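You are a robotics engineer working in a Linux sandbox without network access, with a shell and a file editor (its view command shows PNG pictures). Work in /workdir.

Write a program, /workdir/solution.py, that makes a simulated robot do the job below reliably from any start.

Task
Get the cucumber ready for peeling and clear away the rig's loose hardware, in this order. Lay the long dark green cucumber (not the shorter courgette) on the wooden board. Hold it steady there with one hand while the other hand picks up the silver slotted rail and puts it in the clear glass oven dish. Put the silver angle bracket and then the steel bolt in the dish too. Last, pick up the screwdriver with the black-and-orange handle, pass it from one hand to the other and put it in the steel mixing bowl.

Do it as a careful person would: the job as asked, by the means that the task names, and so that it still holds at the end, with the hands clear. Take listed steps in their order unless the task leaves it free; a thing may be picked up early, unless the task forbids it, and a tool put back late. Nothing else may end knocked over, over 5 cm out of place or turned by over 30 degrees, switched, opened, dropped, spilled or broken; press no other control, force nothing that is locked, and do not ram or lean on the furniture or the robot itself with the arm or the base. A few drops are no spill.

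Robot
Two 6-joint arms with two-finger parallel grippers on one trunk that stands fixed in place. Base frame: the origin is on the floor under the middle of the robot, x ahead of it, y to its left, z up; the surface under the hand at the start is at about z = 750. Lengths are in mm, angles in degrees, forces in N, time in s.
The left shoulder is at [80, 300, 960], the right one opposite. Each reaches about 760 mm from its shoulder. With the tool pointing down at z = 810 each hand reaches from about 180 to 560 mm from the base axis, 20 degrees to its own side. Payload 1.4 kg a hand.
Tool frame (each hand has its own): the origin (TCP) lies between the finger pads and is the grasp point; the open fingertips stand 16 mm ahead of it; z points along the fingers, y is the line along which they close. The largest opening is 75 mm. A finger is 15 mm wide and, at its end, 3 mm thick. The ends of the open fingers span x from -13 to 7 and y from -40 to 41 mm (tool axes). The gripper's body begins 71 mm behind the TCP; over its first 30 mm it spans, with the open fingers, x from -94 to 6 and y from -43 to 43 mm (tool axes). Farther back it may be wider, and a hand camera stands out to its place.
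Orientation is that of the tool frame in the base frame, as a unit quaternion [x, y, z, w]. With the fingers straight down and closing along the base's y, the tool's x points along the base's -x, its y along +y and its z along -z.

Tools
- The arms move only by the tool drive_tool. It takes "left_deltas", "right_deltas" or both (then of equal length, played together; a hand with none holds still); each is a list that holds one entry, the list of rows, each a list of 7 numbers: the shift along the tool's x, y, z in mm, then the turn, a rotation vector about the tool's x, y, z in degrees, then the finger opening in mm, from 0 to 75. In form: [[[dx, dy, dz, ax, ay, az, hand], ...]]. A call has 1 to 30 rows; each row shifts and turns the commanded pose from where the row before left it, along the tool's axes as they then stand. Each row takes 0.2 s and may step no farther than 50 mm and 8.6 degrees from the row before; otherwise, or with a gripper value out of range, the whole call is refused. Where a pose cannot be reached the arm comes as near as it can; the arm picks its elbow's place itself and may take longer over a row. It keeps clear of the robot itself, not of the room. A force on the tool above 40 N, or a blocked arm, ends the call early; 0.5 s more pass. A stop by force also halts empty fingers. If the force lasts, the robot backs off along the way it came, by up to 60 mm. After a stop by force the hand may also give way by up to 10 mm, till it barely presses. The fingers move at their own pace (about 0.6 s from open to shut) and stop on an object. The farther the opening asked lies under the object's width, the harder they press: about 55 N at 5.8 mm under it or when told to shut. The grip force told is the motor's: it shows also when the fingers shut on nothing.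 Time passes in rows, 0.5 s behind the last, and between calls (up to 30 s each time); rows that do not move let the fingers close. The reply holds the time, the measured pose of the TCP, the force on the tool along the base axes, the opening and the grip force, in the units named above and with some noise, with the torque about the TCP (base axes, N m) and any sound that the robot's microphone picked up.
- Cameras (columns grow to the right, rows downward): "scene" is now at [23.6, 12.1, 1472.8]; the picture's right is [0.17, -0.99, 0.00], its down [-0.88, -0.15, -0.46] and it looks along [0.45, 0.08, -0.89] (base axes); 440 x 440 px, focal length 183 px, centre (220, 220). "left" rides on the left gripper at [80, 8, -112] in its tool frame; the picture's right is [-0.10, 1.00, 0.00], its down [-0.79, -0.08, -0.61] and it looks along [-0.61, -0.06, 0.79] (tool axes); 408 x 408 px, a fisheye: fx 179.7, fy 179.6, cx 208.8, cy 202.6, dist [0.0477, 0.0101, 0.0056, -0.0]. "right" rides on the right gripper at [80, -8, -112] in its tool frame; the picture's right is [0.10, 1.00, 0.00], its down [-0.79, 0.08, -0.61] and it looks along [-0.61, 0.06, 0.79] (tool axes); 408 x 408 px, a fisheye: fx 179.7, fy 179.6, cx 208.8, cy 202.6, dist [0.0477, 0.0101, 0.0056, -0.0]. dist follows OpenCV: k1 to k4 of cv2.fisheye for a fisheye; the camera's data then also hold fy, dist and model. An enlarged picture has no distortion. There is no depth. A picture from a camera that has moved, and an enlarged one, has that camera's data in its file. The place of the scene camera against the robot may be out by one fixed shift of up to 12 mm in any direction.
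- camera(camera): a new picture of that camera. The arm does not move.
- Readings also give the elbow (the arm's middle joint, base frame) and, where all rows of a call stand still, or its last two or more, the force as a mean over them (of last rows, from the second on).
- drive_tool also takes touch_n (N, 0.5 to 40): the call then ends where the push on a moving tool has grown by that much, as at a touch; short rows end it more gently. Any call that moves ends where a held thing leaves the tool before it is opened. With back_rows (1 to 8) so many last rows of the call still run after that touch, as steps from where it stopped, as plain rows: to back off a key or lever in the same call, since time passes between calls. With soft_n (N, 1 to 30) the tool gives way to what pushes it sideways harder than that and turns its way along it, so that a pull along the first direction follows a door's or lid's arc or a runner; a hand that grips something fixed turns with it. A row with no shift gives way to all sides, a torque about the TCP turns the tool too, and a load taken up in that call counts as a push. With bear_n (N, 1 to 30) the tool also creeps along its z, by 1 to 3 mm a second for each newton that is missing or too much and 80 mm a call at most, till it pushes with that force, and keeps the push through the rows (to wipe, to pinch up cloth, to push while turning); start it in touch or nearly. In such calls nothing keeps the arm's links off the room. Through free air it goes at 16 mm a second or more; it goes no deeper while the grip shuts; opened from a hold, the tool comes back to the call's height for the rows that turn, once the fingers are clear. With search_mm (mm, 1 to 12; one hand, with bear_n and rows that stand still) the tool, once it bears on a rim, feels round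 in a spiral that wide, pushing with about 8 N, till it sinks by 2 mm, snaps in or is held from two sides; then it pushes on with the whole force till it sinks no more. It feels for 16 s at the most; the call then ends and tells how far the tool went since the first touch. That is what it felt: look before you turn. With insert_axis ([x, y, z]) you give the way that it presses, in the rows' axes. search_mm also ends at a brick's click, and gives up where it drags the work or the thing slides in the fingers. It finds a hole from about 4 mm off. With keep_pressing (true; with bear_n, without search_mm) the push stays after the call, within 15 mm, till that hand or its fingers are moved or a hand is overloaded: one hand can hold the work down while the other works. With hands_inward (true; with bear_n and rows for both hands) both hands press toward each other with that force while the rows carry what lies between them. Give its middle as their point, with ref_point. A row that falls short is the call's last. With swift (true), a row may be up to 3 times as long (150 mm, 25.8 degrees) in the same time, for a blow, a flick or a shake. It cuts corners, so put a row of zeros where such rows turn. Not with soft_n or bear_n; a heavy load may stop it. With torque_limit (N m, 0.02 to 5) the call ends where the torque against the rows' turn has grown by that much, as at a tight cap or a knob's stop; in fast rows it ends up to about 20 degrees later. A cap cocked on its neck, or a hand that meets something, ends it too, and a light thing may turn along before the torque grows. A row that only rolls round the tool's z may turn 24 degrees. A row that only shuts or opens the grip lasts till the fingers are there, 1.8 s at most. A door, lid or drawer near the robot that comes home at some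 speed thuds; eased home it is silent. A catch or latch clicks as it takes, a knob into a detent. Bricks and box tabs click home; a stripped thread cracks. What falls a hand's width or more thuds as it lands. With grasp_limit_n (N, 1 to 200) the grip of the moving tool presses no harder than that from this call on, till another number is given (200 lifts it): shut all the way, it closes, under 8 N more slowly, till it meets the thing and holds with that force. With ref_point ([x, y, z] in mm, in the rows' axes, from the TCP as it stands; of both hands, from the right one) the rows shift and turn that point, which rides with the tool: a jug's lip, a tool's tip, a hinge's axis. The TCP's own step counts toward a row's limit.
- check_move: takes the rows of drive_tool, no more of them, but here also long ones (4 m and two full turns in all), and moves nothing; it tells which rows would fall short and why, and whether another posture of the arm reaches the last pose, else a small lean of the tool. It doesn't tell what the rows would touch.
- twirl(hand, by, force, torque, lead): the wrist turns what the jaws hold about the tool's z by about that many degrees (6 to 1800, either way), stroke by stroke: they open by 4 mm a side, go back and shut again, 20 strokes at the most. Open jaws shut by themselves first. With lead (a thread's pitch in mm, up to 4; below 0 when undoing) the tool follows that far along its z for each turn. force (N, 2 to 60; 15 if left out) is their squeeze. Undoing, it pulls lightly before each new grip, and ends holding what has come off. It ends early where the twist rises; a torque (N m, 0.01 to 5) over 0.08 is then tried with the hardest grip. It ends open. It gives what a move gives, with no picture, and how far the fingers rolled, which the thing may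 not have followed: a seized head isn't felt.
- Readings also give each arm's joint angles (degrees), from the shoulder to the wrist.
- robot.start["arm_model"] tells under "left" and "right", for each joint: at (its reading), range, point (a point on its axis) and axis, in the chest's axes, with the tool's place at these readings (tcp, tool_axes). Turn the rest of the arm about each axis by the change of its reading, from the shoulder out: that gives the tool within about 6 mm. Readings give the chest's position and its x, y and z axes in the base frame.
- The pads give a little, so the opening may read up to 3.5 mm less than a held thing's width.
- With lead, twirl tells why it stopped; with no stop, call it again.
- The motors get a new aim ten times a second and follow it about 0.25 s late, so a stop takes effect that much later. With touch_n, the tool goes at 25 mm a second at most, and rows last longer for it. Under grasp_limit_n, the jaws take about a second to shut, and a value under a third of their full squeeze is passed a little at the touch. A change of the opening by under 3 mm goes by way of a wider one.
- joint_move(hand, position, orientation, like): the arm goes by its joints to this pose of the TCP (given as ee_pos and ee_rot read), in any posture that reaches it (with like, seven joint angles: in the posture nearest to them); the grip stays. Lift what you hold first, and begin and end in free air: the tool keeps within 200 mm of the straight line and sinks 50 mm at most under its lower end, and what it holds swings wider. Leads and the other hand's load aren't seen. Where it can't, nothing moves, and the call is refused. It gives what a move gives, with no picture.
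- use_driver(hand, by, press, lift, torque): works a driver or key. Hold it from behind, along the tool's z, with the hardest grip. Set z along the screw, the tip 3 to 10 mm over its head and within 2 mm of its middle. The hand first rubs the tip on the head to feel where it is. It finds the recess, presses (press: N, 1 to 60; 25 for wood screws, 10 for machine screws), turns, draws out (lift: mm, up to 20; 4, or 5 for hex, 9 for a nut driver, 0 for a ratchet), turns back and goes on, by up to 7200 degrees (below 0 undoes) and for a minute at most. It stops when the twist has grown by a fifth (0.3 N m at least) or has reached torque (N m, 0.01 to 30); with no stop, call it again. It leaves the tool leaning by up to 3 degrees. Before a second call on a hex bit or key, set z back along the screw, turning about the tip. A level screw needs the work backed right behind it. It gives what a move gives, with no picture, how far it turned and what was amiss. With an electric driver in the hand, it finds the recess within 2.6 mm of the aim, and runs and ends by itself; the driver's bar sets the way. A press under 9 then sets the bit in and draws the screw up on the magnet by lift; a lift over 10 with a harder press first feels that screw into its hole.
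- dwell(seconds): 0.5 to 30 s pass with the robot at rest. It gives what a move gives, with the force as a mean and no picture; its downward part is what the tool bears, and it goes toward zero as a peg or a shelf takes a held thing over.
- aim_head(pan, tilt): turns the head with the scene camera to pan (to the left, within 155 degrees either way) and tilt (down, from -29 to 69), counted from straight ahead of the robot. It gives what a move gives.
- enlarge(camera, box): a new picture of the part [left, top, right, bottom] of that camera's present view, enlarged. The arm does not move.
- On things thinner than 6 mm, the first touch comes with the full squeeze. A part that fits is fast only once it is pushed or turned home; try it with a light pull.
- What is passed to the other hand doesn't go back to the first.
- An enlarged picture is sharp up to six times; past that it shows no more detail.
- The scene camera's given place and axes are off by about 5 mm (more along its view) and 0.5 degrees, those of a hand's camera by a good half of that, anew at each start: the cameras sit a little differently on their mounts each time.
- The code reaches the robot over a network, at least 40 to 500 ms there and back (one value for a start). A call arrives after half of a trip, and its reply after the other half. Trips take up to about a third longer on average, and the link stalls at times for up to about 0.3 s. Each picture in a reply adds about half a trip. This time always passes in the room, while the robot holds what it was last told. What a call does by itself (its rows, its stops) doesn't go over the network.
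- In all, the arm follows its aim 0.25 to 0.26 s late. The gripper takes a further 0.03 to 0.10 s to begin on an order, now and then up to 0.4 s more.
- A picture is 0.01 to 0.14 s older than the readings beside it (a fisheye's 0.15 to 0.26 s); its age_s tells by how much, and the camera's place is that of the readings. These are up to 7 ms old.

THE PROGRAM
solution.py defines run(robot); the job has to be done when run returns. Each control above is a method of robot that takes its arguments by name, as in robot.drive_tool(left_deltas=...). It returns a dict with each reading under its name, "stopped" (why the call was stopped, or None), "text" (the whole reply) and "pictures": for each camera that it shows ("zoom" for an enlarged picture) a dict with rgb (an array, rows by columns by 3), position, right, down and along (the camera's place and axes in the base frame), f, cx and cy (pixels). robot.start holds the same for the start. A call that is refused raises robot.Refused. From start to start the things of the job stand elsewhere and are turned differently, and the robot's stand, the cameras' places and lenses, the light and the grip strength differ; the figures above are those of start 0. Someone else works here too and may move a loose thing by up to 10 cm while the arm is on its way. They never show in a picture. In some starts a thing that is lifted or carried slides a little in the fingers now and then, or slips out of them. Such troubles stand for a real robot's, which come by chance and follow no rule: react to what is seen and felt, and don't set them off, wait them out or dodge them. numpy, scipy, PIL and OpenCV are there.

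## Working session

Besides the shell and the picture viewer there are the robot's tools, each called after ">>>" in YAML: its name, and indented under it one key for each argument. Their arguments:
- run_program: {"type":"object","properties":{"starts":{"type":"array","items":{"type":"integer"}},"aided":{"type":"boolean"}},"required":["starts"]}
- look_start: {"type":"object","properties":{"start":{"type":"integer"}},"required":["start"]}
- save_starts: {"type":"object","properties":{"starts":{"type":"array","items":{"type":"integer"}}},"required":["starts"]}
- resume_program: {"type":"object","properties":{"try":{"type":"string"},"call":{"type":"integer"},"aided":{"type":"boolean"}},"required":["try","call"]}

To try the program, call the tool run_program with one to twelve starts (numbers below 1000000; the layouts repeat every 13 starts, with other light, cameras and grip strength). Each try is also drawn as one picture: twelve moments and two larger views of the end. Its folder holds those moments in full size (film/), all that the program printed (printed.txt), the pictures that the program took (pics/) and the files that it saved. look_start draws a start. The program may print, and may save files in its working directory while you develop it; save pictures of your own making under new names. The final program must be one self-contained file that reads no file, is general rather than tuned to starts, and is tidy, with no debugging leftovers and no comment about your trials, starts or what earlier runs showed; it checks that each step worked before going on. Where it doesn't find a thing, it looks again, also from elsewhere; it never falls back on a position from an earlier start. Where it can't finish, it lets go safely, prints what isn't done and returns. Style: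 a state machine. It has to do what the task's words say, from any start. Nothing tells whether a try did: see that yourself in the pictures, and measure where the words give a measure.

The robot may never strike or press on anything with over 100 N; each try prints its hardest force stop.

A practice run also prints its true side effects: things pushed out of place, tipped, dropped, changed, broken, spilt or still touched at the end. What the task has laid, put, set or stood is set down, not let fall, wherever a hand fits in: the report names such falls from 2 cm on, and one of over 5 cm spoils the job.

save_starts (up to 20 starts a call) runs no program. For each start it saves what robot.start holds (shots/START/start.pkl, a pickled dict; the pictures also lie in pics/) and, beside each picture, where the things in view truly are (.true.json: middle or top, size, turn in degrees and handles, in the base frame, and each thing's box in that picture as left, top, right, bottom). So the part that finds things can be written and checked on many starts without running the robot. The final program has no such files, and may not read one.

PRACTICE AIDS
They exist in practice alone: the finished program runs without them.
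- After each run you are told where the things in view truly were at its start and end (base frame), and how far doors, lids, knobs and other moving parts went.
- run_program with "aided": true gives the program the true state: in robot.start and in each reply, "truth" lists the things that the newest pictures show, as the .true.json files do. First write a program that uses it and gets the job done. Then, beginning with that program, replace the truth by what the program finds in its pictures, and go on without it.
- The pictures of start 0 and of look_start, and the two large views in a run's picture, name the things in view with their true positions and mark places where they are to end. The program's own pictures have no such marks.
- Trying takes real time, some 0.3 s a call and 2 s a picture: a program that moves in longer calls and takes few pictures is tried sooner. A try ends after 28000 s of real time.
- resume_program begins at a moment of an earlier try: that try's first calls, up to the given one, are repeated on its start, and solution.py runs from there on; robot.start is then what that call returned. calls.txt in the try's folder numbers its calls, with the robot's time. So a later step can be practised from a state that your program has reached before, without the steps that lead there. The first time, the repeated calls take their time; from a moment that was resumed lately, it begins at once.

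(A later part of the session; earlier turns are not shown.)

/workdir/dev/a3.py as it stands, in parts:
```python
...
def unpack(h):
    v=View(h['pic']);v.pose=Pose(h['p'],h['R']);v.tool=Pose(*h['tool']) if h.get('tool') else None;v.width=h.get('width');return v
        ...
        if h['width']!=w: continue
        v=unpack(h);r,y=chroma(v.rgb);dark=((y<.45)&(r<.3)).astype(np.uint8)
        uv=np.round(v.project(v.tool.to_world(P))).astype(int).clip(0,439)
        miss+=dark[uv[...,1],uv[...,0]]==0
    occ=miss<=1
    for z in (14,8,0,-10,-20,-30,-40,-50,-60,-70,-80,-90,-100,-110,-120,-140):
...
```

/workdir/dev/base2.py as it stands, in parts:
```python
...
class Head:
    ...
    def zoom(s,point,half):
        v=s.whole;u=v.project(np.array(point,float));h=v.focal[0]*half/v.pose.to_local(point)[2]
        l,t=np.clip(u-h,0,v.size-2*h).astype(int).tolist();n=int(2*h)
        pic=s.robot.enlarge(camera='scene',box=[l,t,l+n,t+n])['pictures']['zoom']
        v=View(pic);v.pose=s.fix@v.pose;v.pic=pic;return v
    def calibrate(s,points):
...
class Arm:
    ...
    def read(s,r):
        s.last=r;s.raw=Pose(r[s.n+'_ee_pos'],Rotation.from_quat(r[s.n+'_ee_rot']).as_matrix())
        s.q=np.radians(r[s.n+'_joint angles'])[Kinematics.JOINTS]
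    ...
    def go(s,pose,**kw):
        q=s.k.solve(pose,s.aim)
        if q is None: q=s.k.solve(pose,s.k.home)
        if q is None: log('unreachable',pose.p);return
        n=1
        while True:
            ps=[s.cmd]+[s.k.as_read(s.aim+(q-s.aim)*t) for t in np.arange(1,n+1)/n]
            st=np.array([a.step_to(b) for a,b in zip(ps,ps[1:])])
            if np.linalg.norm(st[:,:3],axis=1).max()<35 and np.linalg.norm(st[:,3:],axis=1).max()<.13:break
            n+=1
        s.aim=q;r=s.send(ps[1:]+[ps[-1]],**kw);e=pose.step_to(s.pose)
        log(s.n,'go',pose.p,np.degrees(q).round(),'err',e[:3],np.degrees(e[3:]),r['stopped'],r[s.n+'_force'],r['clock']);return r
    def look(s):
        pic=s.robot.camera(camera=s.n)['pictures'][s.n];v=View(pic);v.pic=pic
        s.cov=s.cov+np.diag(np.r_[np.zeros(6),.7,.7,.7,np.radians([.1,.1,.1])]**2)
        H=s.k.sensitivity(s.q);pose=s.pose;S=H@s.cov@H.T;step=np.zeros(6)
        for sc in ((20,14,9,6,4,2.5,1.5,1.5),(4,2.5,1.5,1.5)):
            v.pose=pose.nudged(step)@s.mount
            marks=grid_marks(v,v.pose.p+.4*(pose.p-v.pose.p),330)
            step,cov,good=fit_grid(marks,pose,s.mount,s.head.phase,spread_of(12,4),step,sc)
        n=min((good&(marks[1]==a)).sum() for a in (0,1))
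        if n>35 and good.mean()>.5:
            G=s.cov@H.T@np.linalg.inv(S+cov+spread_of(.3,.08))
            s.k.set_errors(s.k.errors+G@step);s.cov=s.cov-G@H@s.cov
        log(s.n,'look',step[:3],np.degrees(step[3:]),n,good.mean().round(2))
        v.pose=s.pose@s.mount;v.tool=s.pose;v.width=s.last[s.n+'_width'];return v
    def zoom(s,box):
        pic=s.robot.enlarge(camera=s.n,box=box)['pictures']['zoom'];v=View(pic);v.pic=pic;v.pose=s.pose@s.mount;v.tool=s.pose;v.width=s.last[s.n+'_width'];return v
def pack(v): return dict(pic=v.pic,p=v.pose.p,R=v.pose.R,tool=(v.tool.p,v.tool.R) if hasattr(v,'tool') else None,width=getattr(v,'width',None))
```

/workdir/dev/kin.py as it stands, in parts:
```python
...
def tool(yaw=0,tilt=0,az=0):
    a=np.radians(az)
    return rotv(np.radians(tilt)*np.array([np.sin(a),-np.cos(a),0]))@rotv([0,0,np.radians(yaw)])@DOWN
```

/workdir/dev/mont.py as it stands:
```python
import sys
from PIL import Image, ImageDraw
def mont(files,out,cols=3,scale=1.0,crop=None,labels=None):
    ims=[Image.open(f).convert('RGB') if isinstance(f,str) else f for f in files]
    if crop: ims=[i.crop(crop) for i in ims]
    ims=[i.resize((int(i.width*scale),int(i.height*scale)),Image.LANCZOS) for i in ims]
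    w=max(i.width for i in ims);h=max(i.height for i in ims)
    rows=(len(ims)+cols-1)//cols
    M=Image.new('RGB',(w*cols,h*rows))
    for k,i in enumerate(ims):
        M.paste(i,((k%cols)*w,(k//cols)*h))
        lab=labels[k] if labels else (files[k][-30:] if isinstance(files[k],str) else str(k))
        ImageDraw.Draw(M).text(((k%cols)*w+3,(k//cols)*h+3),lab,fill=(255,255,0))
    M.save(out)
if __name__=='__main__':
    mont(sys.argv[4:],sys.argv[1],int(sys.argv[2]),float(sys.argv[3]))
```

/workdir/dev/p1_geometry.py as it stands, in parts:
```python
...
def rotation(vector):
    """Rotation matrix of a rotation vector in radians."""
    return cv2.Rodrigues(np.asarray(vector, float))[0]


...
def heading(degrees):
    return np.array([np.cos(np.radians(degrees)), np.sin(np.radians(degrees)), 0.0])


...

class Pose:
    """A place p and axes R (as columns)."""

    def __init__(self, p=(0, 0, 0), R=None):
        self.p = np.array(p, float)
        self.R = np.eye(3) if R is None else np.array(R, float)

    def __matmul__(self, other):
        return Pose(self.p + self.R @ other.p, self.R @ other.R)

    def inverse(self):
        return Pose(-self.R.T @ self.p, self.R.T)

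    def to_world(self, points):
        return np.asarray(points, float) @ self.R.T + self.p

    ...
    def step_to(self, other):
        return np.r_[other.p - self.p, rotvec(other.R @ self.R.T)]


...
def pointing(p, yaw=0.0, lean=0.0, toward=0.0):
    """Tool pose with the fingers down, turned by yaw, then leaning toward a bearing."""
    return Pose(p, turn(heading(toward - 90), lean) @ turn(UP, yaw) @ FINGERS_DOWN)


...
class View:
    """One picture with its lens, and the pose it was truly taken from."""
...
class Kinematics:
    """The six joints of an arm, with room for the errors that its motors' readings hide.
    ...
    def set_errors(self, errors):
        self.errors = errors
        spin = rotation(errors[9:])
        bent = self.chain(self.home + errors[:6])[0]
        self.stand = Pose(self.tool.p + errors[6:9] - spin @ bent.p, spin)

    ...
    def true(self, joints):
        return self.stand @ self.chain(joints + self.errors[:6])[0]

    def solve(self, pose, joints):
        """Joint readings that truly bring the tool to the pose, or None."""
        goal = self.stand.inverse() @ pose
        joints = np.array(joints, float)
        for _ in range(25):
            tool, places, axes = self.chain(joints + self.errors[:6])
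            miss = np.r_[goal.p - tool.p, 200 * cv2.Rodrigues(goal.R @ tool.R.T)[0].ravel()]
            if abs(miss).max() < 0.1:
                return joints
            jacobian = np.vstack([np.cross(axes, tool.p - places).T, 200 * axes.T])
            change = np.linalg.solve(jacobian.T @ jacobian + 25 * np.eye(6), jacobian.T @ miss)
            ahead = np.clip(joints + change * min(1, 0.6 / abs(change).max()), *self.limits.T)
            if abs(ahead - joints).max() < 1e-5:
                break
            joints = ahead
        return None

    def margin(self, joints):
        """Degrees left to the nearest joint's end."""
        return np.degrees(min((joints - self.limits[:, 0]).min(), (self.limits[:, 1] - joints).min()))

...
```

View /workdir/view/a.png

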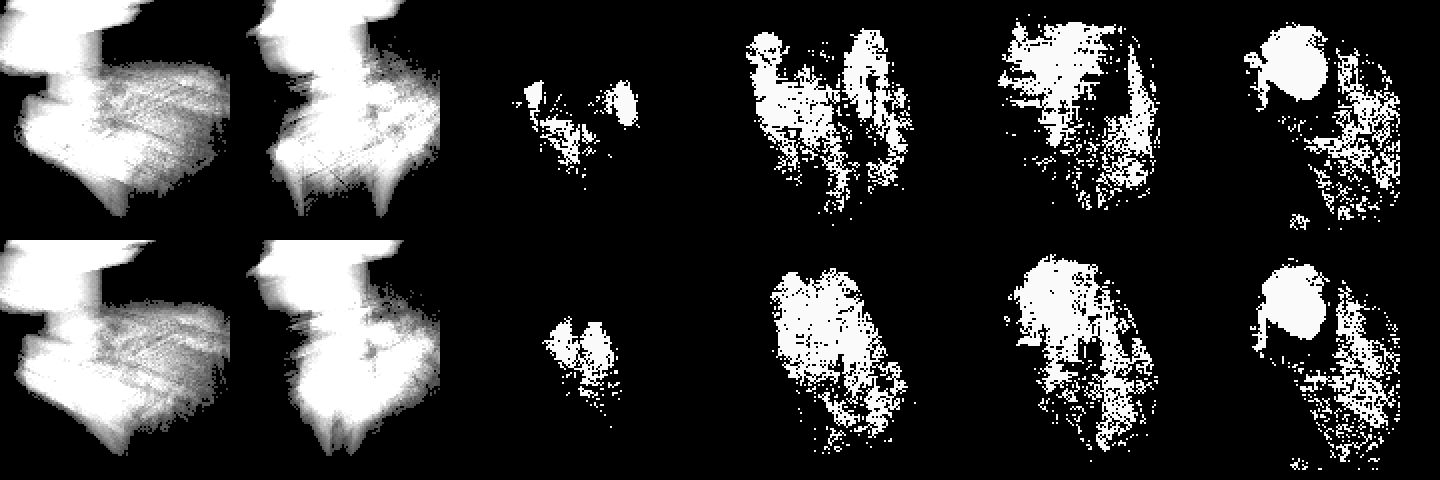

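```bash
cd /workdir; sed -i 's/dark=((y<.45)&(r<.3))/dark=((y<.45)\&(r<.3)\&(v.rgb[...,0]<125))/; s/occ=miss<=1/occ=miss<=0/' dev/a3.py; python3 dev/a3.py
```

```text
75 14  x[-4,-4] y[-40,-40]
75 8  x[-10,-6] y[38,40] x[-8,-8] y[-40,-40]
75 0  x[-18,-10] y[38,42] x[-18,-14] y[-42,-40]
75 -10  x[-28,-8] y[38,44] x[-26,-20] y[-46,-40]
75 -20  x[-36,4] y[36,50] x[-36,-22] y[-54,-42]
75 -30  x[-46,4] y[36,56] x[-46,4] y[-60,-40]
75 -40  x[-58,8] y[26,62] x[-60,4] y[-66,-24]
75 -50  x[-88,-2] y[32,66] x[-88,4] y[-64,-24]
75 -60  x[-94,-38] y[2,62] x[-92,10] y[-60,-2]
75 -70  x[-96,4] y[2,44] x[-86,2] y[-54,-2]
75 -80  x[-96,-26] y[2,40] x[-96,-28] y[-40,-2]
75 -90  x[-94,-22] y[2,22] x[-92,-24] y[-32,-2]
75 -100  x[-92,-22] y[2,22] x[-92,-24] y[-28,-2]
75 -110  x[-70,-22] y[2,24] x[-72,-22] y[-28,-2]
75 -120  x[-70,-16] y[2,24] x[-72,38] y[-26,-2]
75 -140  x[-72,-20] y[2,22] x[-108,-22] y[-58,-2]
20 14 
20 8  x[-8,-6] y[10,12] x[-8,-8] y[-14,-12]
20 0  x[-16,-10] y[10,12] x[-18,-12] y[-16,-12]
20 -10  x[-26,4] y[10,16] x[-26,2] y[-20,-12]
20 -20  x[-34,4] y[10,22] x[-38,2] y[-26,-12]
20 -30  x[-48,6] y[4,30] x[-50,4] y[-34,-2]
20 -40  x[-62,8] y[2,34] x[-60,4] y[-38,-2]
20 -50  x[-86,6] y[2,38] x[-84,4] y[-40,-2]
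20 -60  x[-94,8] y[2,46] x[-94,2] y[-40,-2]
20 -70  x[-98,6] y[2,38] x[-96,0] y[-38,-2]
20 -80  x[-96,-26] y[2,40] x[-94,-30] y[-36,-2]
20 -90  x[-94,-24] y[2,22] x[-92,-26] y[-32,-2]
20 -100  x[-94,-22] y[2,20] x[-92,-22] y[-26,-2]
20 -110  x[-70,-22] y[2,22] x[-72,-24] y[-28,-2]
20 -120  x[-70,-22] y[2,24] x[-72,36] y[-28,-2]
20 -140  x[-72,-22] y[2,24] x[-110,-22] y[-58,-2]
```

View /workdir/view/a.png

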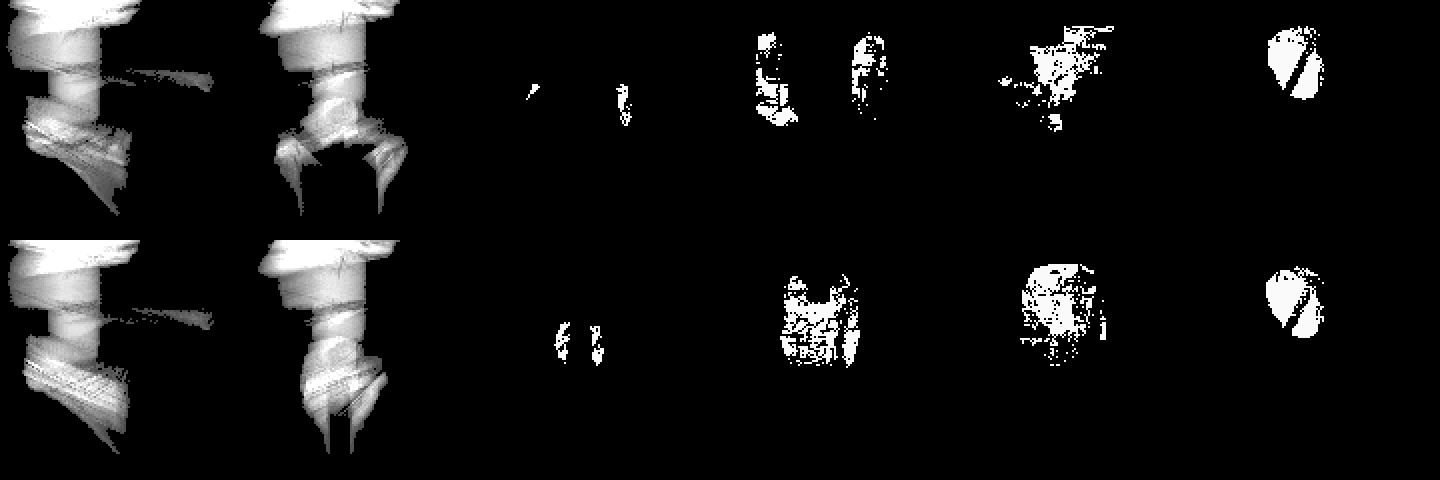

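```bash
cd /workdir
python3 - <<'E'
s=open('dev/p1_geometry.py').read()
a=s.index('    def solve(self, pose, joints):');b=s.index('    def margin(self, joints):')
s=s[:a]+'''    def solve(self, pose):
        """Joint readings that truly bring the tool to the pose (elbow up), or None."""
        base, shoulder, elbow, wrist, swivel, roll = self.points
        yaw_axis, pitch_axis, _, _, swivel_axis, roll_axis = self.axes
        moved = self.stand.inverse() @ pose @ self.tool.inverse()
        hub = roll + roll_axis * ((swivel - roll) @ roll_axis)
        yaw = angle_about(yaw_axis, hub - base, moved.to_world(hub) - base)
        unyaw = rotation(-yaw * yaw_axis)
        spin = unyaw @ moved.R
        fingers = spin @ roll_axis
        side = pitch_axis @ np.cross(swivel_axis, roll_axis)
        swing = np.arcsin(np.clip(pitch_axis @ fingers * np.sign(side), -1, 1)) \\
            - np.arctan(pitch_axis @ roll_axis / side)
        swung = rotation(swing * swivel_axis)
        pitch = angle_about(pitch_axis, swung @ roll_axis, fingers)
        twist = angle_about(roll_axis, spin.T @ pitch_axis, swung.T @ pitch_axis)
        reach = base + unyaw @ (moved.to_world(hub) - base) \\
            - rotation(pitch * pitch_axis) @ (hub - wrist) - shoulder
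        upper, fore = elbow - shoulder, wrist - elbow
        cosine = (reach @ reach - upper @ upper - fore @ fore) / 2 / np.sqrt((upper @ upper) * (fore @ fore))
        if abs(cosine) > 1:
            return None
        bend = np.arccos(cosine) - angle_about(pitch_axis, upper, fore)
        lift = angle_about(pitch_axis, upper + rotation(bend * pitch_axis) @ fore, reach)
        joints = self.home - self.errors[:6] + [yaw, lift, bend, pitch - lift - bend, swing, twist]
        return joints if self.margin(joints) > 0 else None

'''+s[b:]
s=s.replace('''class Pose:
''','''def angle_about(axis, first, second):
    """Radians by which first must turn about the axis to lie over second."""
    across = (first[1] * second[2] - first[2] * second[1], first[2] * second[0] - first[0] * second[2],
              first[0] * second[1] - first[1] * second[0])
    return np.arctan2(axis @ across, first @ second - (axis @ first) * (axis @ second))


class Pose:
''')
open('dev/p1_geometry.py','w').write(s)
s=open('dev/base2.py').read()
s=s.replace("q=s.k.solve(pose,s.aim)\n        if q is None: q=s.k.solve(pose,s.k.home)","q=s.k.solve(pose)").replace("good.mean().round(2)","(good.sum()/max(1,len(good))).round(2)")
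open('dev/base2.py','w').write(s)
E
python3 - <<'E'
import sys,pickle,time; sys.path.insert(0,'dev')
from p1_geometry import *
d=pickle.load(open('shots/1/start.pkl','rb'))
for n in('left','right'):
    K=Kinematics(d['arm_model'][n],d['chest position']);K.set_errors(np.r_[np.radians([.5,.3,.2,-5,2,7]),3,-5,2,.01,0,.01])
    rs=np.random.RandomState(0);E=[];t=time.time();none=0
    for i in range(500):
        q=np.radians([rs.uniform(-50,50),rs.uniform(0,85),rs.uniform(15,130),rs.uniform(-50,80),rs.uniform(20,160),rs.uniform(-110,110)])
        p=K.true(q);s=K.solve(p)
        if s is None: none+=1;continue
        e=p.step_to(K.true(s));E.append([np.linalg.norm(e[:3]),np.degrees(np.linalg.norm(e[3:])),np.degrees(abs(s-q).max())])
    print(n,none,np.percentile(E,[50,95,100],axis=0).round(2),(time.time()-t)/500)
E
cat > dev/x3.py <<'E'
def run(robot):
    T={t['name']:t for t in robot.start['truth']} if isinstance(robot.start['truth'],list) else {t['name']:t for t in robot.start['truth']['things']}
    H=Head(robot);L=Arm(robot,'left',H);R=Arm(robot,'right',H);D={'truth':T,'hand':[],'start':robot.start}
    R.go(pointing([230,-450,950]));L.go(pointing([190,330,950]))
    D['tiles']=[pack(v) for v in H.calibrate([[x,y,750] for x in (330,650) for y in (-320,0,320)])];D['phase']=H.phase
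    def shot(A,p,tag):
        A.go(p);v=A.look();z=A.zoom([110,70,310,270]);t=A.zoom([140,130,280,270]) if tag=='home' else z
        D['hand'].append(dict(tag=tag,n=A.n,fish=pack(v),zoom=pack(z),tips=pack(t),q=A.q))
    def over(A,name,h,lean=15,back=0):
        c=np.array(T[name]['centre'],float);yaw=T[name]['yaw']+(90 if name in('slotted rail','angle bracket') else 0);yaw=(yaw+90)%180-90
        p=pointing(c+[0,0,h]-back*heading(yaw),yaw,lean,yaw)
        if A.k.solve(p) is None:p=pointing(p.p,yaw,30,0)
        shot(A,p,name)
    shot(R,pointing([330,-220,900]),'home')
    over(R,'slotted rail',75,30,55);over(R,'angle bracket',70);over(R,'bolt',75);over(R,'cross screwdriver',70)
    c=np.array(T['oven dish']['centre']);shot(R,pointing(c+[-20,0,90],80,35,5),'dish')
    D['dish']=pack(H.zoom(c,230))
    R.go(pointing([400,-300,900]));R.go(pointing([230,-450,950]))
    shot(L,pointing([340,300,920]),'home');over(L,'cucumber',80)
    L.go(pointing([400,250,930]))
    c=np.array(T['steel mixing bowl']['centre']);shot(L,pointing(c+[-70,0,130],0,40,-5),'bowl')
    D['bowl']=pack(H.zoom(c,230))
    pickle.dump(D,open('data.pkl','wb'))
E
cat dev/p1_geometry.py dev/base2.py dev/x3.py > solution.py
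```

```text
left 5 [[0.01 0.   0.  ]
 [0.02 0.   0.01]
 [0.03 0.   0.14]] 0.0007522597312927246
right 5 [[0.01 0.   0.  ]
 [0.02 0.   0.01]
 [0.03 0.   0.06]] 0.0007443628311157226
```

>>> run_program:
  starts: [0,1,2,3,6,7,8,10]
  aided: true

```text
start 0: the program ran to its end; ended at 48 s after 44 calls; force stops 0; side effects: none; picture: runs/005_start0/film.png
truly, at the start (base frame, mm): cucumber middle [330.0, 365.0, 774.0], turned 39.0 degrees; board top [470.0, 20.0, 772.0], turned 180.0 degrees; slotted rail middle [481.0, -222.0, 760.0], turned 90.0 degrees; oven dish middle [680.0, -266.0, 780.0], turned 96.0 degrees; angle bracket middle [480.0, -253.0, 770.0], turned 90.0 degrees; bolt middle [341.0, -147.0, 759.0], turned -145.0 degrees; cross screwdriver middle [450.0, -330.0, 765.0], turned -180.0 degrees; steel mixing bowl middle [710.0, 200.0, 800.0], turned 90.0 degrees; bottle gourd middle [382.0, -502.0, 794.0], turned 151.0 degrees; wooden board middle [470.0, 20.0, 761.0], turned 180.0 degrees; sizing gauge middle [350.0, 630.0, 868.0], turned 90.0 degrees; gauge plunger middle [350.0, 630.0, 1057.0], slid to -0.0 (shut 0.0, open 123.0); produce tray middle [740.0, 435.0, 759.0], turned -179.0 degrees; courgette middle [750.0, 395.0, 776.0], turned 178.0 degrees; aubergine middle [740.0, 475.0, 794.0], turned -177.0 degrees
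truly, at the end (base frame, mm): cucumber middle [330.0, 365.0, 774.0], turned 39.0 degrees; board top [470.0, 20.0, 772.0], turned 180.0 degrees; slotted rail middle [481.0, -222.0, 760.0], turned 90.0 degrees; oven dish middle [680.0, -266.0, 780.0], turned 96.0 degrees; angle bracket middle [480.0, -253.0, 770.0], turned 90.0 degrees; bolt middle [341.0, -147.0, 759.0], turned -145.0 degrees; cross screwdriver middle [450.0, -330.0, 765.0], turned -180.0 degrees; steel mixing bowl middle [710.0, 200.0, 800.0], turned 90.0 degrees; bottle gourd middle [382.0, -502.0, 794.0], turned 151.0 degrees; courgette middle [750.0, 395.0, 776.0], turned 178.0 degrees; wooden board middle [470.0, 20.0, 761.0], turned 180.0 degrees; produce tray middle [740.0, 435.0, 759.0], turned -179.0 degrees; aubergine middle [740.0, 475.0, 794.0], turned -177.0 degrees
truly, parts that move: gauge plunger slides from 0 (shut) to 123 (open) mm: -0 at the start, -0 to -0 on the way, -0 at the end

start 1: the program ran to its end; ended at 52 s after 44 calls; force stops 0; side effects: none; picture: runs/005_start1/film.png
truly, at the start (base frame, mm): cucumber middle [264.0, 309.0, 774.0], turned 98.0 degrees; board top [420.0, 20.0, 772.0], turned 180.0 degrees; slotted rail middle [353.0, -141.0, 760.0], turned 86.0 degrees; oven dish middle [630.0, -250.0, 780.0], turned 90.0 degrees; angle bracket middle [307.0, -214.0, 770.0], turned -3.0 degrees; bolt middle [497.0, -152.0, 759.0], turned 4.0 degrees; cross screwdriver middle [326.0, -327.0, 765.0], turned -171.0 degrees; steel mixing bowl middle [660.0, 200.0, 800.0], turned 90.0 degrees; bottle gourd middle [332.0, -502.0, 794.0], turned 151.0 degrees; wooden board middle [420.0, 20.0, 761.0], turned 180.0 degrees;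 courgette middle [700.0, 395.0, 776.0], turned 178.0 degrees; produce tray middle [690.0, 435.0, 759.0], turned -179.0 degrees; sizing gauge middle [300.0, 630.0, 868.0], turned 90.0 degrees; aubergine middle [690.0, 475.0, 794.0], turned -177.0 degrees; gauge plunger middle [300.0, 630.0, 1057.0], slid to -0.0 (shut 0.0, open 123.0)
truly, at the end (base frame, mm): cucumber middle [264.0, 309.0, 774.0], turned 98.0 degrees; board top [420.0, 20.0, 772.0], turned 180.0 degrees; slotted rail middle [353.0, -141.0, 760.0], turned 86.0 degrees; oven dish middle [630.0, -250.0, 780.0], turned 90.0 degrees; angle bracket middle [307.0, -214.0, 770.0], turned -3.0 degrees; bolt middle [497.0, -152.0, 759.0], turned 4.0 degrees; cross screwdriver middle [326.0, -327.0, 765.0], turned -171.0 degrees; steel mixing bowl middle [660.0, 200.0, 800.0], turned 90.0 degrees; bottle gourd middle [332.0, -502.0, 794.0], turned 151.0 degrees; courgette middle [700.0, 395.0, 776.0], turned 178.0 degrees; wooden board middle [420.0, 20.0, 761.0], turned 180.0 degrees; produce tray middle [690.0, 435.0, 759.0], turned -179.0 degrees; aubergine middle [690.0, 475.0, 794.0], turned -177.0 degrees
truly, parts that move: gauge plunger slides from 0 (shut) to 123 (open) mm: -0 at the start, -0 to -0 on the way, -0 at the end

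start 2: the program ran to its end; ended at 53 s after 44 calls; force stops 0; side effects: none; picture: runs/005_start2/film.png
truly, at the start (base frame, mm): cucumber middle [274.0, 394.0, 774.0], turned 123.0 degrees; board top [470.0, 70.0, 772.0], turned 180.0 degrees; slotted rail middle [481.0, -172.0, 760.0], turned 90.0 degrees; oven dish middle [679.0, -318.0, 780.0], turned -96.0 degrees; angle bracket middle [430.0, -107.0, 770.0], turned -45.0 degrees; bolt middle [532.0, -105.0, 759.0], turned 134.0 degrees; cross screwdriver middle [381.0, -275.0, 765.0], turned -5.0 degrees; steel mixing bowl middle [710.0, 250.0, 800.0], turned 90.0 degrees; bottle gourd middle [382.0, -452.0, 794.0], turned 151.0 degrees; wooden board middle [470.0, 70.0, 761.0], turned 180.0 degrees; sizing gauge middle [350.0, 680.0, 868.0], turned 90.0 degrees; courgette middle [750.0, 445.0, 776.0], turned 178.0 degrees; produce tray middle [740.0, 485.0, 759.0], turned -179.0 degrees; gauge plunger middle [350.0, 680.0, 1057.0], slid to -0.0 (shut 0.0, open 123.0); aubergine middle [740.0, 525.0, 794.0], turned -177.0 degrees
truly, at the end (base frame, mm): cucumber middle [274.0, 394.0, 774.0], turned 123.0 degrees; board top [470.0, 70.0, 772.0], turned 180.0 degrees; slotted rail middle [481.0, -172.0, 760.0], turned 90.0 degrees; oven dish middle [679.0, -318.0, 780.0], turned -96.0 degrees; angle bracket middle [430.0, -107.0, 770.0], turned -45.0 degrees; cross screwdriver middle [381.0, -275.0, 765.0], turned -5.0 degrees; steel mixing bowl middle [710.0, 250.0, 800.0], turned 90.0 degrees; bottle gourd middle [382.0, -452.0, 794.0], turned 151.0 degrees; courgette middle [750.0, 445.0, 776.0], turned 178.0 degrees; wooden board middle [470.0, 70.0, 761.0],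 turned 180.0 degrees; produce tray middle [740.0, 485.0, 759.0], turned -179.0 degrees; aubergine middle [740.0, 525.0, 794.0], turned -177.0 degrees
truly, parts that move: gauge plunger slides from 0 (shut) to 123 (open) mm: -0 at the start, -0 to -0 on the way, -0 at the end

start 3: the program ran to its end; ended at 37 s after 44 calls; force stops 0; side effects: none; picture: runs/005_start3/film.png
truly, at the start (base frame, mm): cucumber middle [361.0, 343.0, 774.0], turned -34.0 degrees; board top [379.0, 68.0, 772.0], turned -13.0 degrees; slotted rail middle [481.0, -222.0, 760.0], turned 90.0 degrees; oven dish middle [706.0, -195.0, 780.0], turned 92.0 degrees; angle bracket middle [523.0, -269.0, 770.0], turned 85.0 degrees; bolt middle [422.0, -170.0, 759.0], turned -51.0 degrees; cross screwdriver middle [340.0, -312.0, 765.0], turned 163.0 degrees; steel mixing bowl middle [710.0, 200.0, 800.0], turned 90.0 degrees; bottle gourd middle [382.0, -502.0, 794.0], turned 151.0 degrees; wooden board middle [379.0, 68.0, 761.0], turned -13.0 degrees; sizing gauge middle [350.0, 630.0, 868.0], turned 90.0 degrees; gauge plunger middle [350.0, 630.0, 1057.0], slid to -0.0 (shut 0.0, open 123.0); produce tray middle [740.0, 435.0, 759.0], turned -179.0 degrees; courgette middle [750.0, 395.0, 776.0], turned 178.0 degrees; aubergine middle [740.0, 475.0, 794.0], turned -177.0 degrees
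truly, at the end (base frame, mm): cucumber middle [361.0, 343.0, 774.0], turned -34.0 degrees; board top [379.0, 68.0, 772.0], turned -13.0 degrees; slotted rail middle [481.0, -222.0, 760.0], turned 90.0 degrees; oven dish middle [706.0, -195.0, 780.0], turned 92.0 degrees; angle bracket middle [523.0, -269.0, 770.0], turned 85.0 degrees; bolt middle [422.0, -170.0, 759.0], turned -51.0 degrees; cross screwdriver middle [340.0, -312.0, 765.0], turned 163.0 degrees; steel mixing bowl middle [710.0, 200.0, 800.0], turned 90.0 degrees; bottle gourd middle [382.0, -502.0, 794.0], turned 151.0 degrees; courgette middle [750.0, 395.0, 776.0], turned 178.0 degrees; produce tray middle [740.0, 435.0, 759.0], turned -179.0 degrees; aubergine middle [740.0, 475.0, 794.0], turned -177.0 degrees; wooden board middle [379.0, 68.0, 761.0], turned -13.0 degrees
truly, parts that move: gauge plunger slides from 0 (shut) to 123 (open) mm: -0 at the start, -0 to -0 on the way, -0 at the end

start 6: the program ran to its end; ended at 59 s after 44 calls; force stops 0; side effects: none; picture: runs/005_start6/film.png
truly, at the start (base frame, mm): cucumber middle [302.0, 461.0, 774.0], turned -2.0 degrees; board top [307.0, 70.0, 772.0], turned 104.0 degrees; slotted rail middle [431.0, -172.0, 760.0], turned 90.0 degrees; oven dish middle [637.0, -224.0, 780.0], turned 81.0 degrees; angle bracket middle [430.0, -203.0, 770.0], turned 90.0 degrees; bolt middle [306.0, -169.0, 759.0], turned -154.0 degrees; cross screwdriver middle [406.0, -280.0, 765.0], turned 168.0 degrees; steel mixing bowl middle [660.0, 250.0, 800.0], turned 90.0 degrees; bottle gourd middle [332.0, -452.0, 794.0], turned 151.0 degrees; wooden board middle [307.0, 70.0, 761.0], turned 104.0 degrees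; courgette middle [700.0, 445.0, 776.0], turned 178.0 degrees; produce tray middle [690.0, 485.0, 759.0], turned -179.0 degrees; aubergine middle [690.0, 525.0, 794.0], turned -177.0 degrees; sizing gauge middle [300.0, 680.0, 868.0], turned 90.0 degrees; gauge plunger middle [300.0, 680.0, 1057.0], slid to -0.0 (shut 0.0, open 123.0)
truly, at the end (base frame, mm): cucumber middle [302.0, 461.0, 774.0], turned -2.0 degrees; board top [307.0, 70.0, 772.0], turned 104.0 degrees; slotted rail middle [431.0, -172.0, 760.0], turned 90.0 degrees; oven dish middle [637.0, -224.0, 780.0], turned 81.0 degrees; angle bracket middle [430.0, -203.0, 770.0], turned 90.0 degrees; bolt middle [306.0, -169.0, 759.0], turned -154.0 degrees; cross screwdriver middle [406.0, -280.0, 765.0], turned 168.0 degrees; steel mixing bowl middle [660.0, 250.0, 800.0], turned 90.0 degrees; bottle gourd middle [332.0, -452.0, 794.0], turned 151.0 degrees; courgette middle [700.0, 445.0, 776.0], turned 178.0 degrees; produce tray middle [690.0, 485.0, 759.0], turned -179.0 degrees; aubergine middle [690.0, 525.0, 794.0], turned -177.0 degrees; wooden board middle [307.0, 70.0, 761.0], turned 104.0 degrees
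truly, parts that move: gauge plunger slides from 0 (shut) to 123 (open) mm: -0 at the start, -0 to -0 on the way, -0 at the end

start 7: the program ran to its end; ended at 56 s after 44 calls; force stops 0; side effects: none; picture: runs/005_start7/film.png
truly, at the start (base frame, mm): cucumber middle [298.0, 344.0, 774.0], turned 125.0 degrees; board top [324.0, 35.0, 772.0], turned -174.0 degrees; slotted rail middle [431.0, -222.0, 760.0], turned 90.0 degrees; oven dish middle [653.0, -283.0, 780.0], turned -87.0 degrees; angle bracket middle [430.0, -253.0, 770.0], turned 90.0 degrees; bolt middle [415.0, -150.0, 759.0], turned 6.0 degrees; cross screwdriver middle [400.0, -330.0, 765.0], turned -180.0 degrees; steel mixing bowl middle [660.0, 200.0, 800.0], turned 90.0 degrees; bottle gourd middle [332.0, -502.0, 794.0], turned 151.0 degrees; wooden board middle [324.0, 35.0, 761.0], turned -174.0 degrees; produce tray middle [690.0, 435.0, 759.0], turned -179.0 degrees; courgette middle [700.0, 395.0, 776.0], turned 178.0 degrees; sizing gauge middle [300.0, 630.0, 868.0], turned 90.0 degrees; aubergine middle [690.0, 475.0, 794.0], turned -177.0 degrees; gauge plunger middle [300.0, 630.0, 1057.0], slid to -0.0 (shut 0.0, open 123.0)
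truly, at the end (base frame, mm): cucumber middle [298.0, 344.0, 774.0], turned 125.0 degrees; board top [324.0, 35.0, 772.0], turned -174.0 degrees; slotted rail middle [431.0, -222.0, 760.0], turned 90.0 degrees; oven dish middle [653.0, -283.0, 780.0], turned -87.0 degrees; angle bracket middle [430.0, -253.0, 770.0], turned 90.0 degrees; bolt middle [415.0, -150.0, 759.0], turned 6.0 degrees; cross screwdriver middle [400.0, -330.0, 765.0], turned -180.0 degrees; steel mixing bowl middle [660.0, 200.0, 800.0], turned 90.0 degrees; bottle gourd middle [332.0, -502.0, 794.0], turned 151.0 degrees; courgette middle [700.0, 395.0, 776.0], turned 178.0 degrees; produce tray middle [690.0, 435.0, 759.0], turned -179.0 degrees; wooden board middle [324.0, 35.0, 761.0], turned -174.0 degrees; aubergine middle [690.0, 475.0, 794.0], turned -177.0 degrees
truly, parts that move: gauge plunger slides from 0 (shut) to 123 (open) mm: -0 at the start, -0 to -0 on the way, -0 at the end

start 8: the program ran to its end; ended at 39 s after 44 calls; force stops 0; side effects: none; picture: runs/005_start8/film.png
truly, at the start (base frame, mm): cucumber middle [263.0, 300.0, 774.0], turned -62.0 degrees; board top [344.0, -35.0, 772.0], turned -179.0 degrees; slotted rail middle [431.0, -272.0, 760.0], turned 90.0 degrees; oven dish middle [642.0, -325.0, 780.0], turned -84.0 degrees; angle bracket middle [416.0, -328.0, 770.0], turned 87.0 degrees; bolt middle [309.0, -200.0, 759.0], turned -154.0 degrees; cross screwdriver middle [339.0, -393.0, 765.0], turned 7.0 degrees; steel mixing bowl middle [660.0, 150.0, 800.0], turned 90.0 degrees; bottle gourd middle [332.0, -552.0, 794.0], turned 151.0 degrees; wooden board middle [344.0, -35.0, 761.0], turned -179.0 degrees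; sizing gauge middle [300.0, 580.0, 868.0], turned 90.0 degrees; produce tray middle [690.0, 385.0, 759.0], turned -179.0 degrees; courgette middle [700.0, 345.0, 776.0], turned 178.0 degrees; aubergine middle [690.0, 425.0, 794.0], turned -177.0 degrees
truly, at the end (base frame, mm): cucumber middle [263.0, 300.0, 774.0], turned -62.0 degrees; board top [344.0, -35.0, 772.0], turned -179.0 degrees; slotted rail middle [431.0, -272.0, 760.0], turned 90.0 degrees; oven dish middle [642.0, -325.0, 780.0], turned -84.0 degrees; angle bracket middle [416.0, -328.0, 770.0], turned 87.0 degrees; bolt middle [309.0, -200.0, 759.0], turned -154.0 degrees; cross screwdriver middle [339.0, -393.0, 765.0], turned 7.0 degrees; steel mixing bowl middle [660.0, 150.0, 800.0], turned 90.0 degrees; bottle gourd middle [332.0, -552.0, 794.0], turned 151.0 degrees; courgette middle [700.0, 345.0, 776.0], turned 178.0 degrees; produce tray middle [690.0, 385.0, 759.0], turned -179.0 degrees; aubergine middle [690.0, 425.0, 794.0], turned -177.0 degrees; wooden board middle [344.0, -35.0, 761.0], turned -179.0 degrees
truly, parts that move: gauge plunger slides from 0 (shut) to 123 (open) mm: -0 at the start, -0 to -0 on the way, -0 at the end

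start 10: the program ran to its end; ended at 36 s after 44 calls; force stops 0; side effects: none; picture: runs/005_start10/film.png
truly, at the start (base frame, mm): cucumber middle [331.0, 386.0, 774.0], turned 126.0 degrees; board top [361.0, 86.0, 772.0], turned 4.0 degrees; slotted rail middle [431.0, -172.0, 760.0], turned 90.0 degrees; oven dish middle [658.0, -120.0, 780.0], turned 97.0 degrees; angle bracket middle [430.0, -203.0, 770.0], turned 90.0 degrees; bolt middle [461.0, -103.0, 759.0], turned 158.0 degrees; cross screwdriver middle [433.0, -269.0, 765.0], turned 8.0 degrees; steel mixing bowl middle [660.0, 250.0, 800.0], turned 90.0 degrees; bottle gourd middle [332.0, -452.0, 794.0], turned 151.0 degrees; wooden board middle [361.0, 86.0, 761.0], turned 4.0 degrees; courgette middle [700.0, 445.0, 776.0], turned 178.0 degrees; produce tray middle [690.0, 485.0, 759.0], turned -179.0 degrees; aubergine middle [690.0, 525.0, 794.0], turned -177.0 degrees; sizing gauge middle [300.0, 680.0, 868.0], turned 90.0 degrees; gauge plunger middle [300.0, 680.0, 1057.0], slid to -0.0 (shut 0.0, open 123.0)
truly, at the end (base frame, mm): cucumber middle [331.0, 386.0, 774.0], turned 126.0 degrees; board top [361.0, 86.0, 772.0], turned 4.0 degrees; slotted rail middle [431.0, -172.0, 760.0], turned 90.0 degrees; oven dish middle [658.0, -120.0, 780.0], turned 97.0 degrees; angle bracket middle [430.0, -203.0, 770.0], turned 90.0 degrees; bolt middle [461.0, -103.0, 759.0], turned 158.0 degrees; cross screwdriver middle [433.0, -269.0, 765.0], turned 8.0 degrees; steel mixing bowl middle [660.0, 250.0, 800.0], turned 90.0 degrees; bottle gourd middle [332.0, -452.0, 794.0], turned 151.0 degrees; courgette middle [700.0, 445.0, 776.0], turned 178.0 degrees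; produce tray middle [690.0, 485.0, 759.0], turned -179.0 degrees; wooden board middle [361.0, 86.0, 761.0], turned 4.0 degrees; aubergine middle [690.0, 525.0, 794.0], turned -177.0 degrees
truly, parts that move: gauge plunger slides from 0 (shut) to 123 (open) mm: -0 at the start, -0 to -0 on the way, -0 at the end
```

```bash
cd /workdir
grep -h -E "look|unreach|stopped" runs/005_start*/log.txt | awk '{print $(NF-1),$NF}' | tr '\n' ';' | cut -c1-900; echo; grep -h -E "unreach|stopped" runs/005_start*/log.txt | cut -c1-200
python3 - <<'E'
import sys,pickle; sys.path.insert(0,'dev')
from mont import mont
from PIL import Image
ims=[]
for s in (0,2,7,10):
    D=pickle.load(open(f'runs/005_start{s}/data.pkl','rb'))
    ims+=[Image.fromarray(h['zoom']['pic']['rgb']) for h in D['hand'] if h['tag'] in('slotted rail','angle bracket','dish')]+[Image.fromarray(D['dish']['pic']['rgb']).resize((408,408))]
mont(ims,'view/a.png',4,.85)
E
```

```text
148 0.78;64 0.7;93 0.74;85 0.74;89 0.69;92 0.53;141 0.98;90 0.92;17 0.6;108 0.88;18 0.85;70 0.87;64 0.79;63 0.81;81 0.75;136 0.83;79 0.86;15 0.6;134 0.88;63 0.87;96 0.84;84 0.85;100 0.89;45 0.72;122 0.91;90 0.87;52 0.83;150 0.91;79 0.91;99 0.81;79 0.93;65 0.84;109 0.86;148 0.91;61 0.8;18 0.67;108 0.86;84 0.88;127 0.92;95 0.93;87 0.87;53 0.79;67 0.9;78 0.83;47 0.85;113 0.91;56 0.89;89 0.84;79 0.95;83 0.88;102 0.89;128 0.9;72 0.9;47 0.85;144 0.92;75 0.79;93 0.81;89 0.85;95 0.88;87 0.8;119 0.88;77 0.86;45 0.85;120 0.96;80 0.95;100 0.86;60 0.93;87 0.91;83 0.81;143 0.91;96 0.88;46 0.86;
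```

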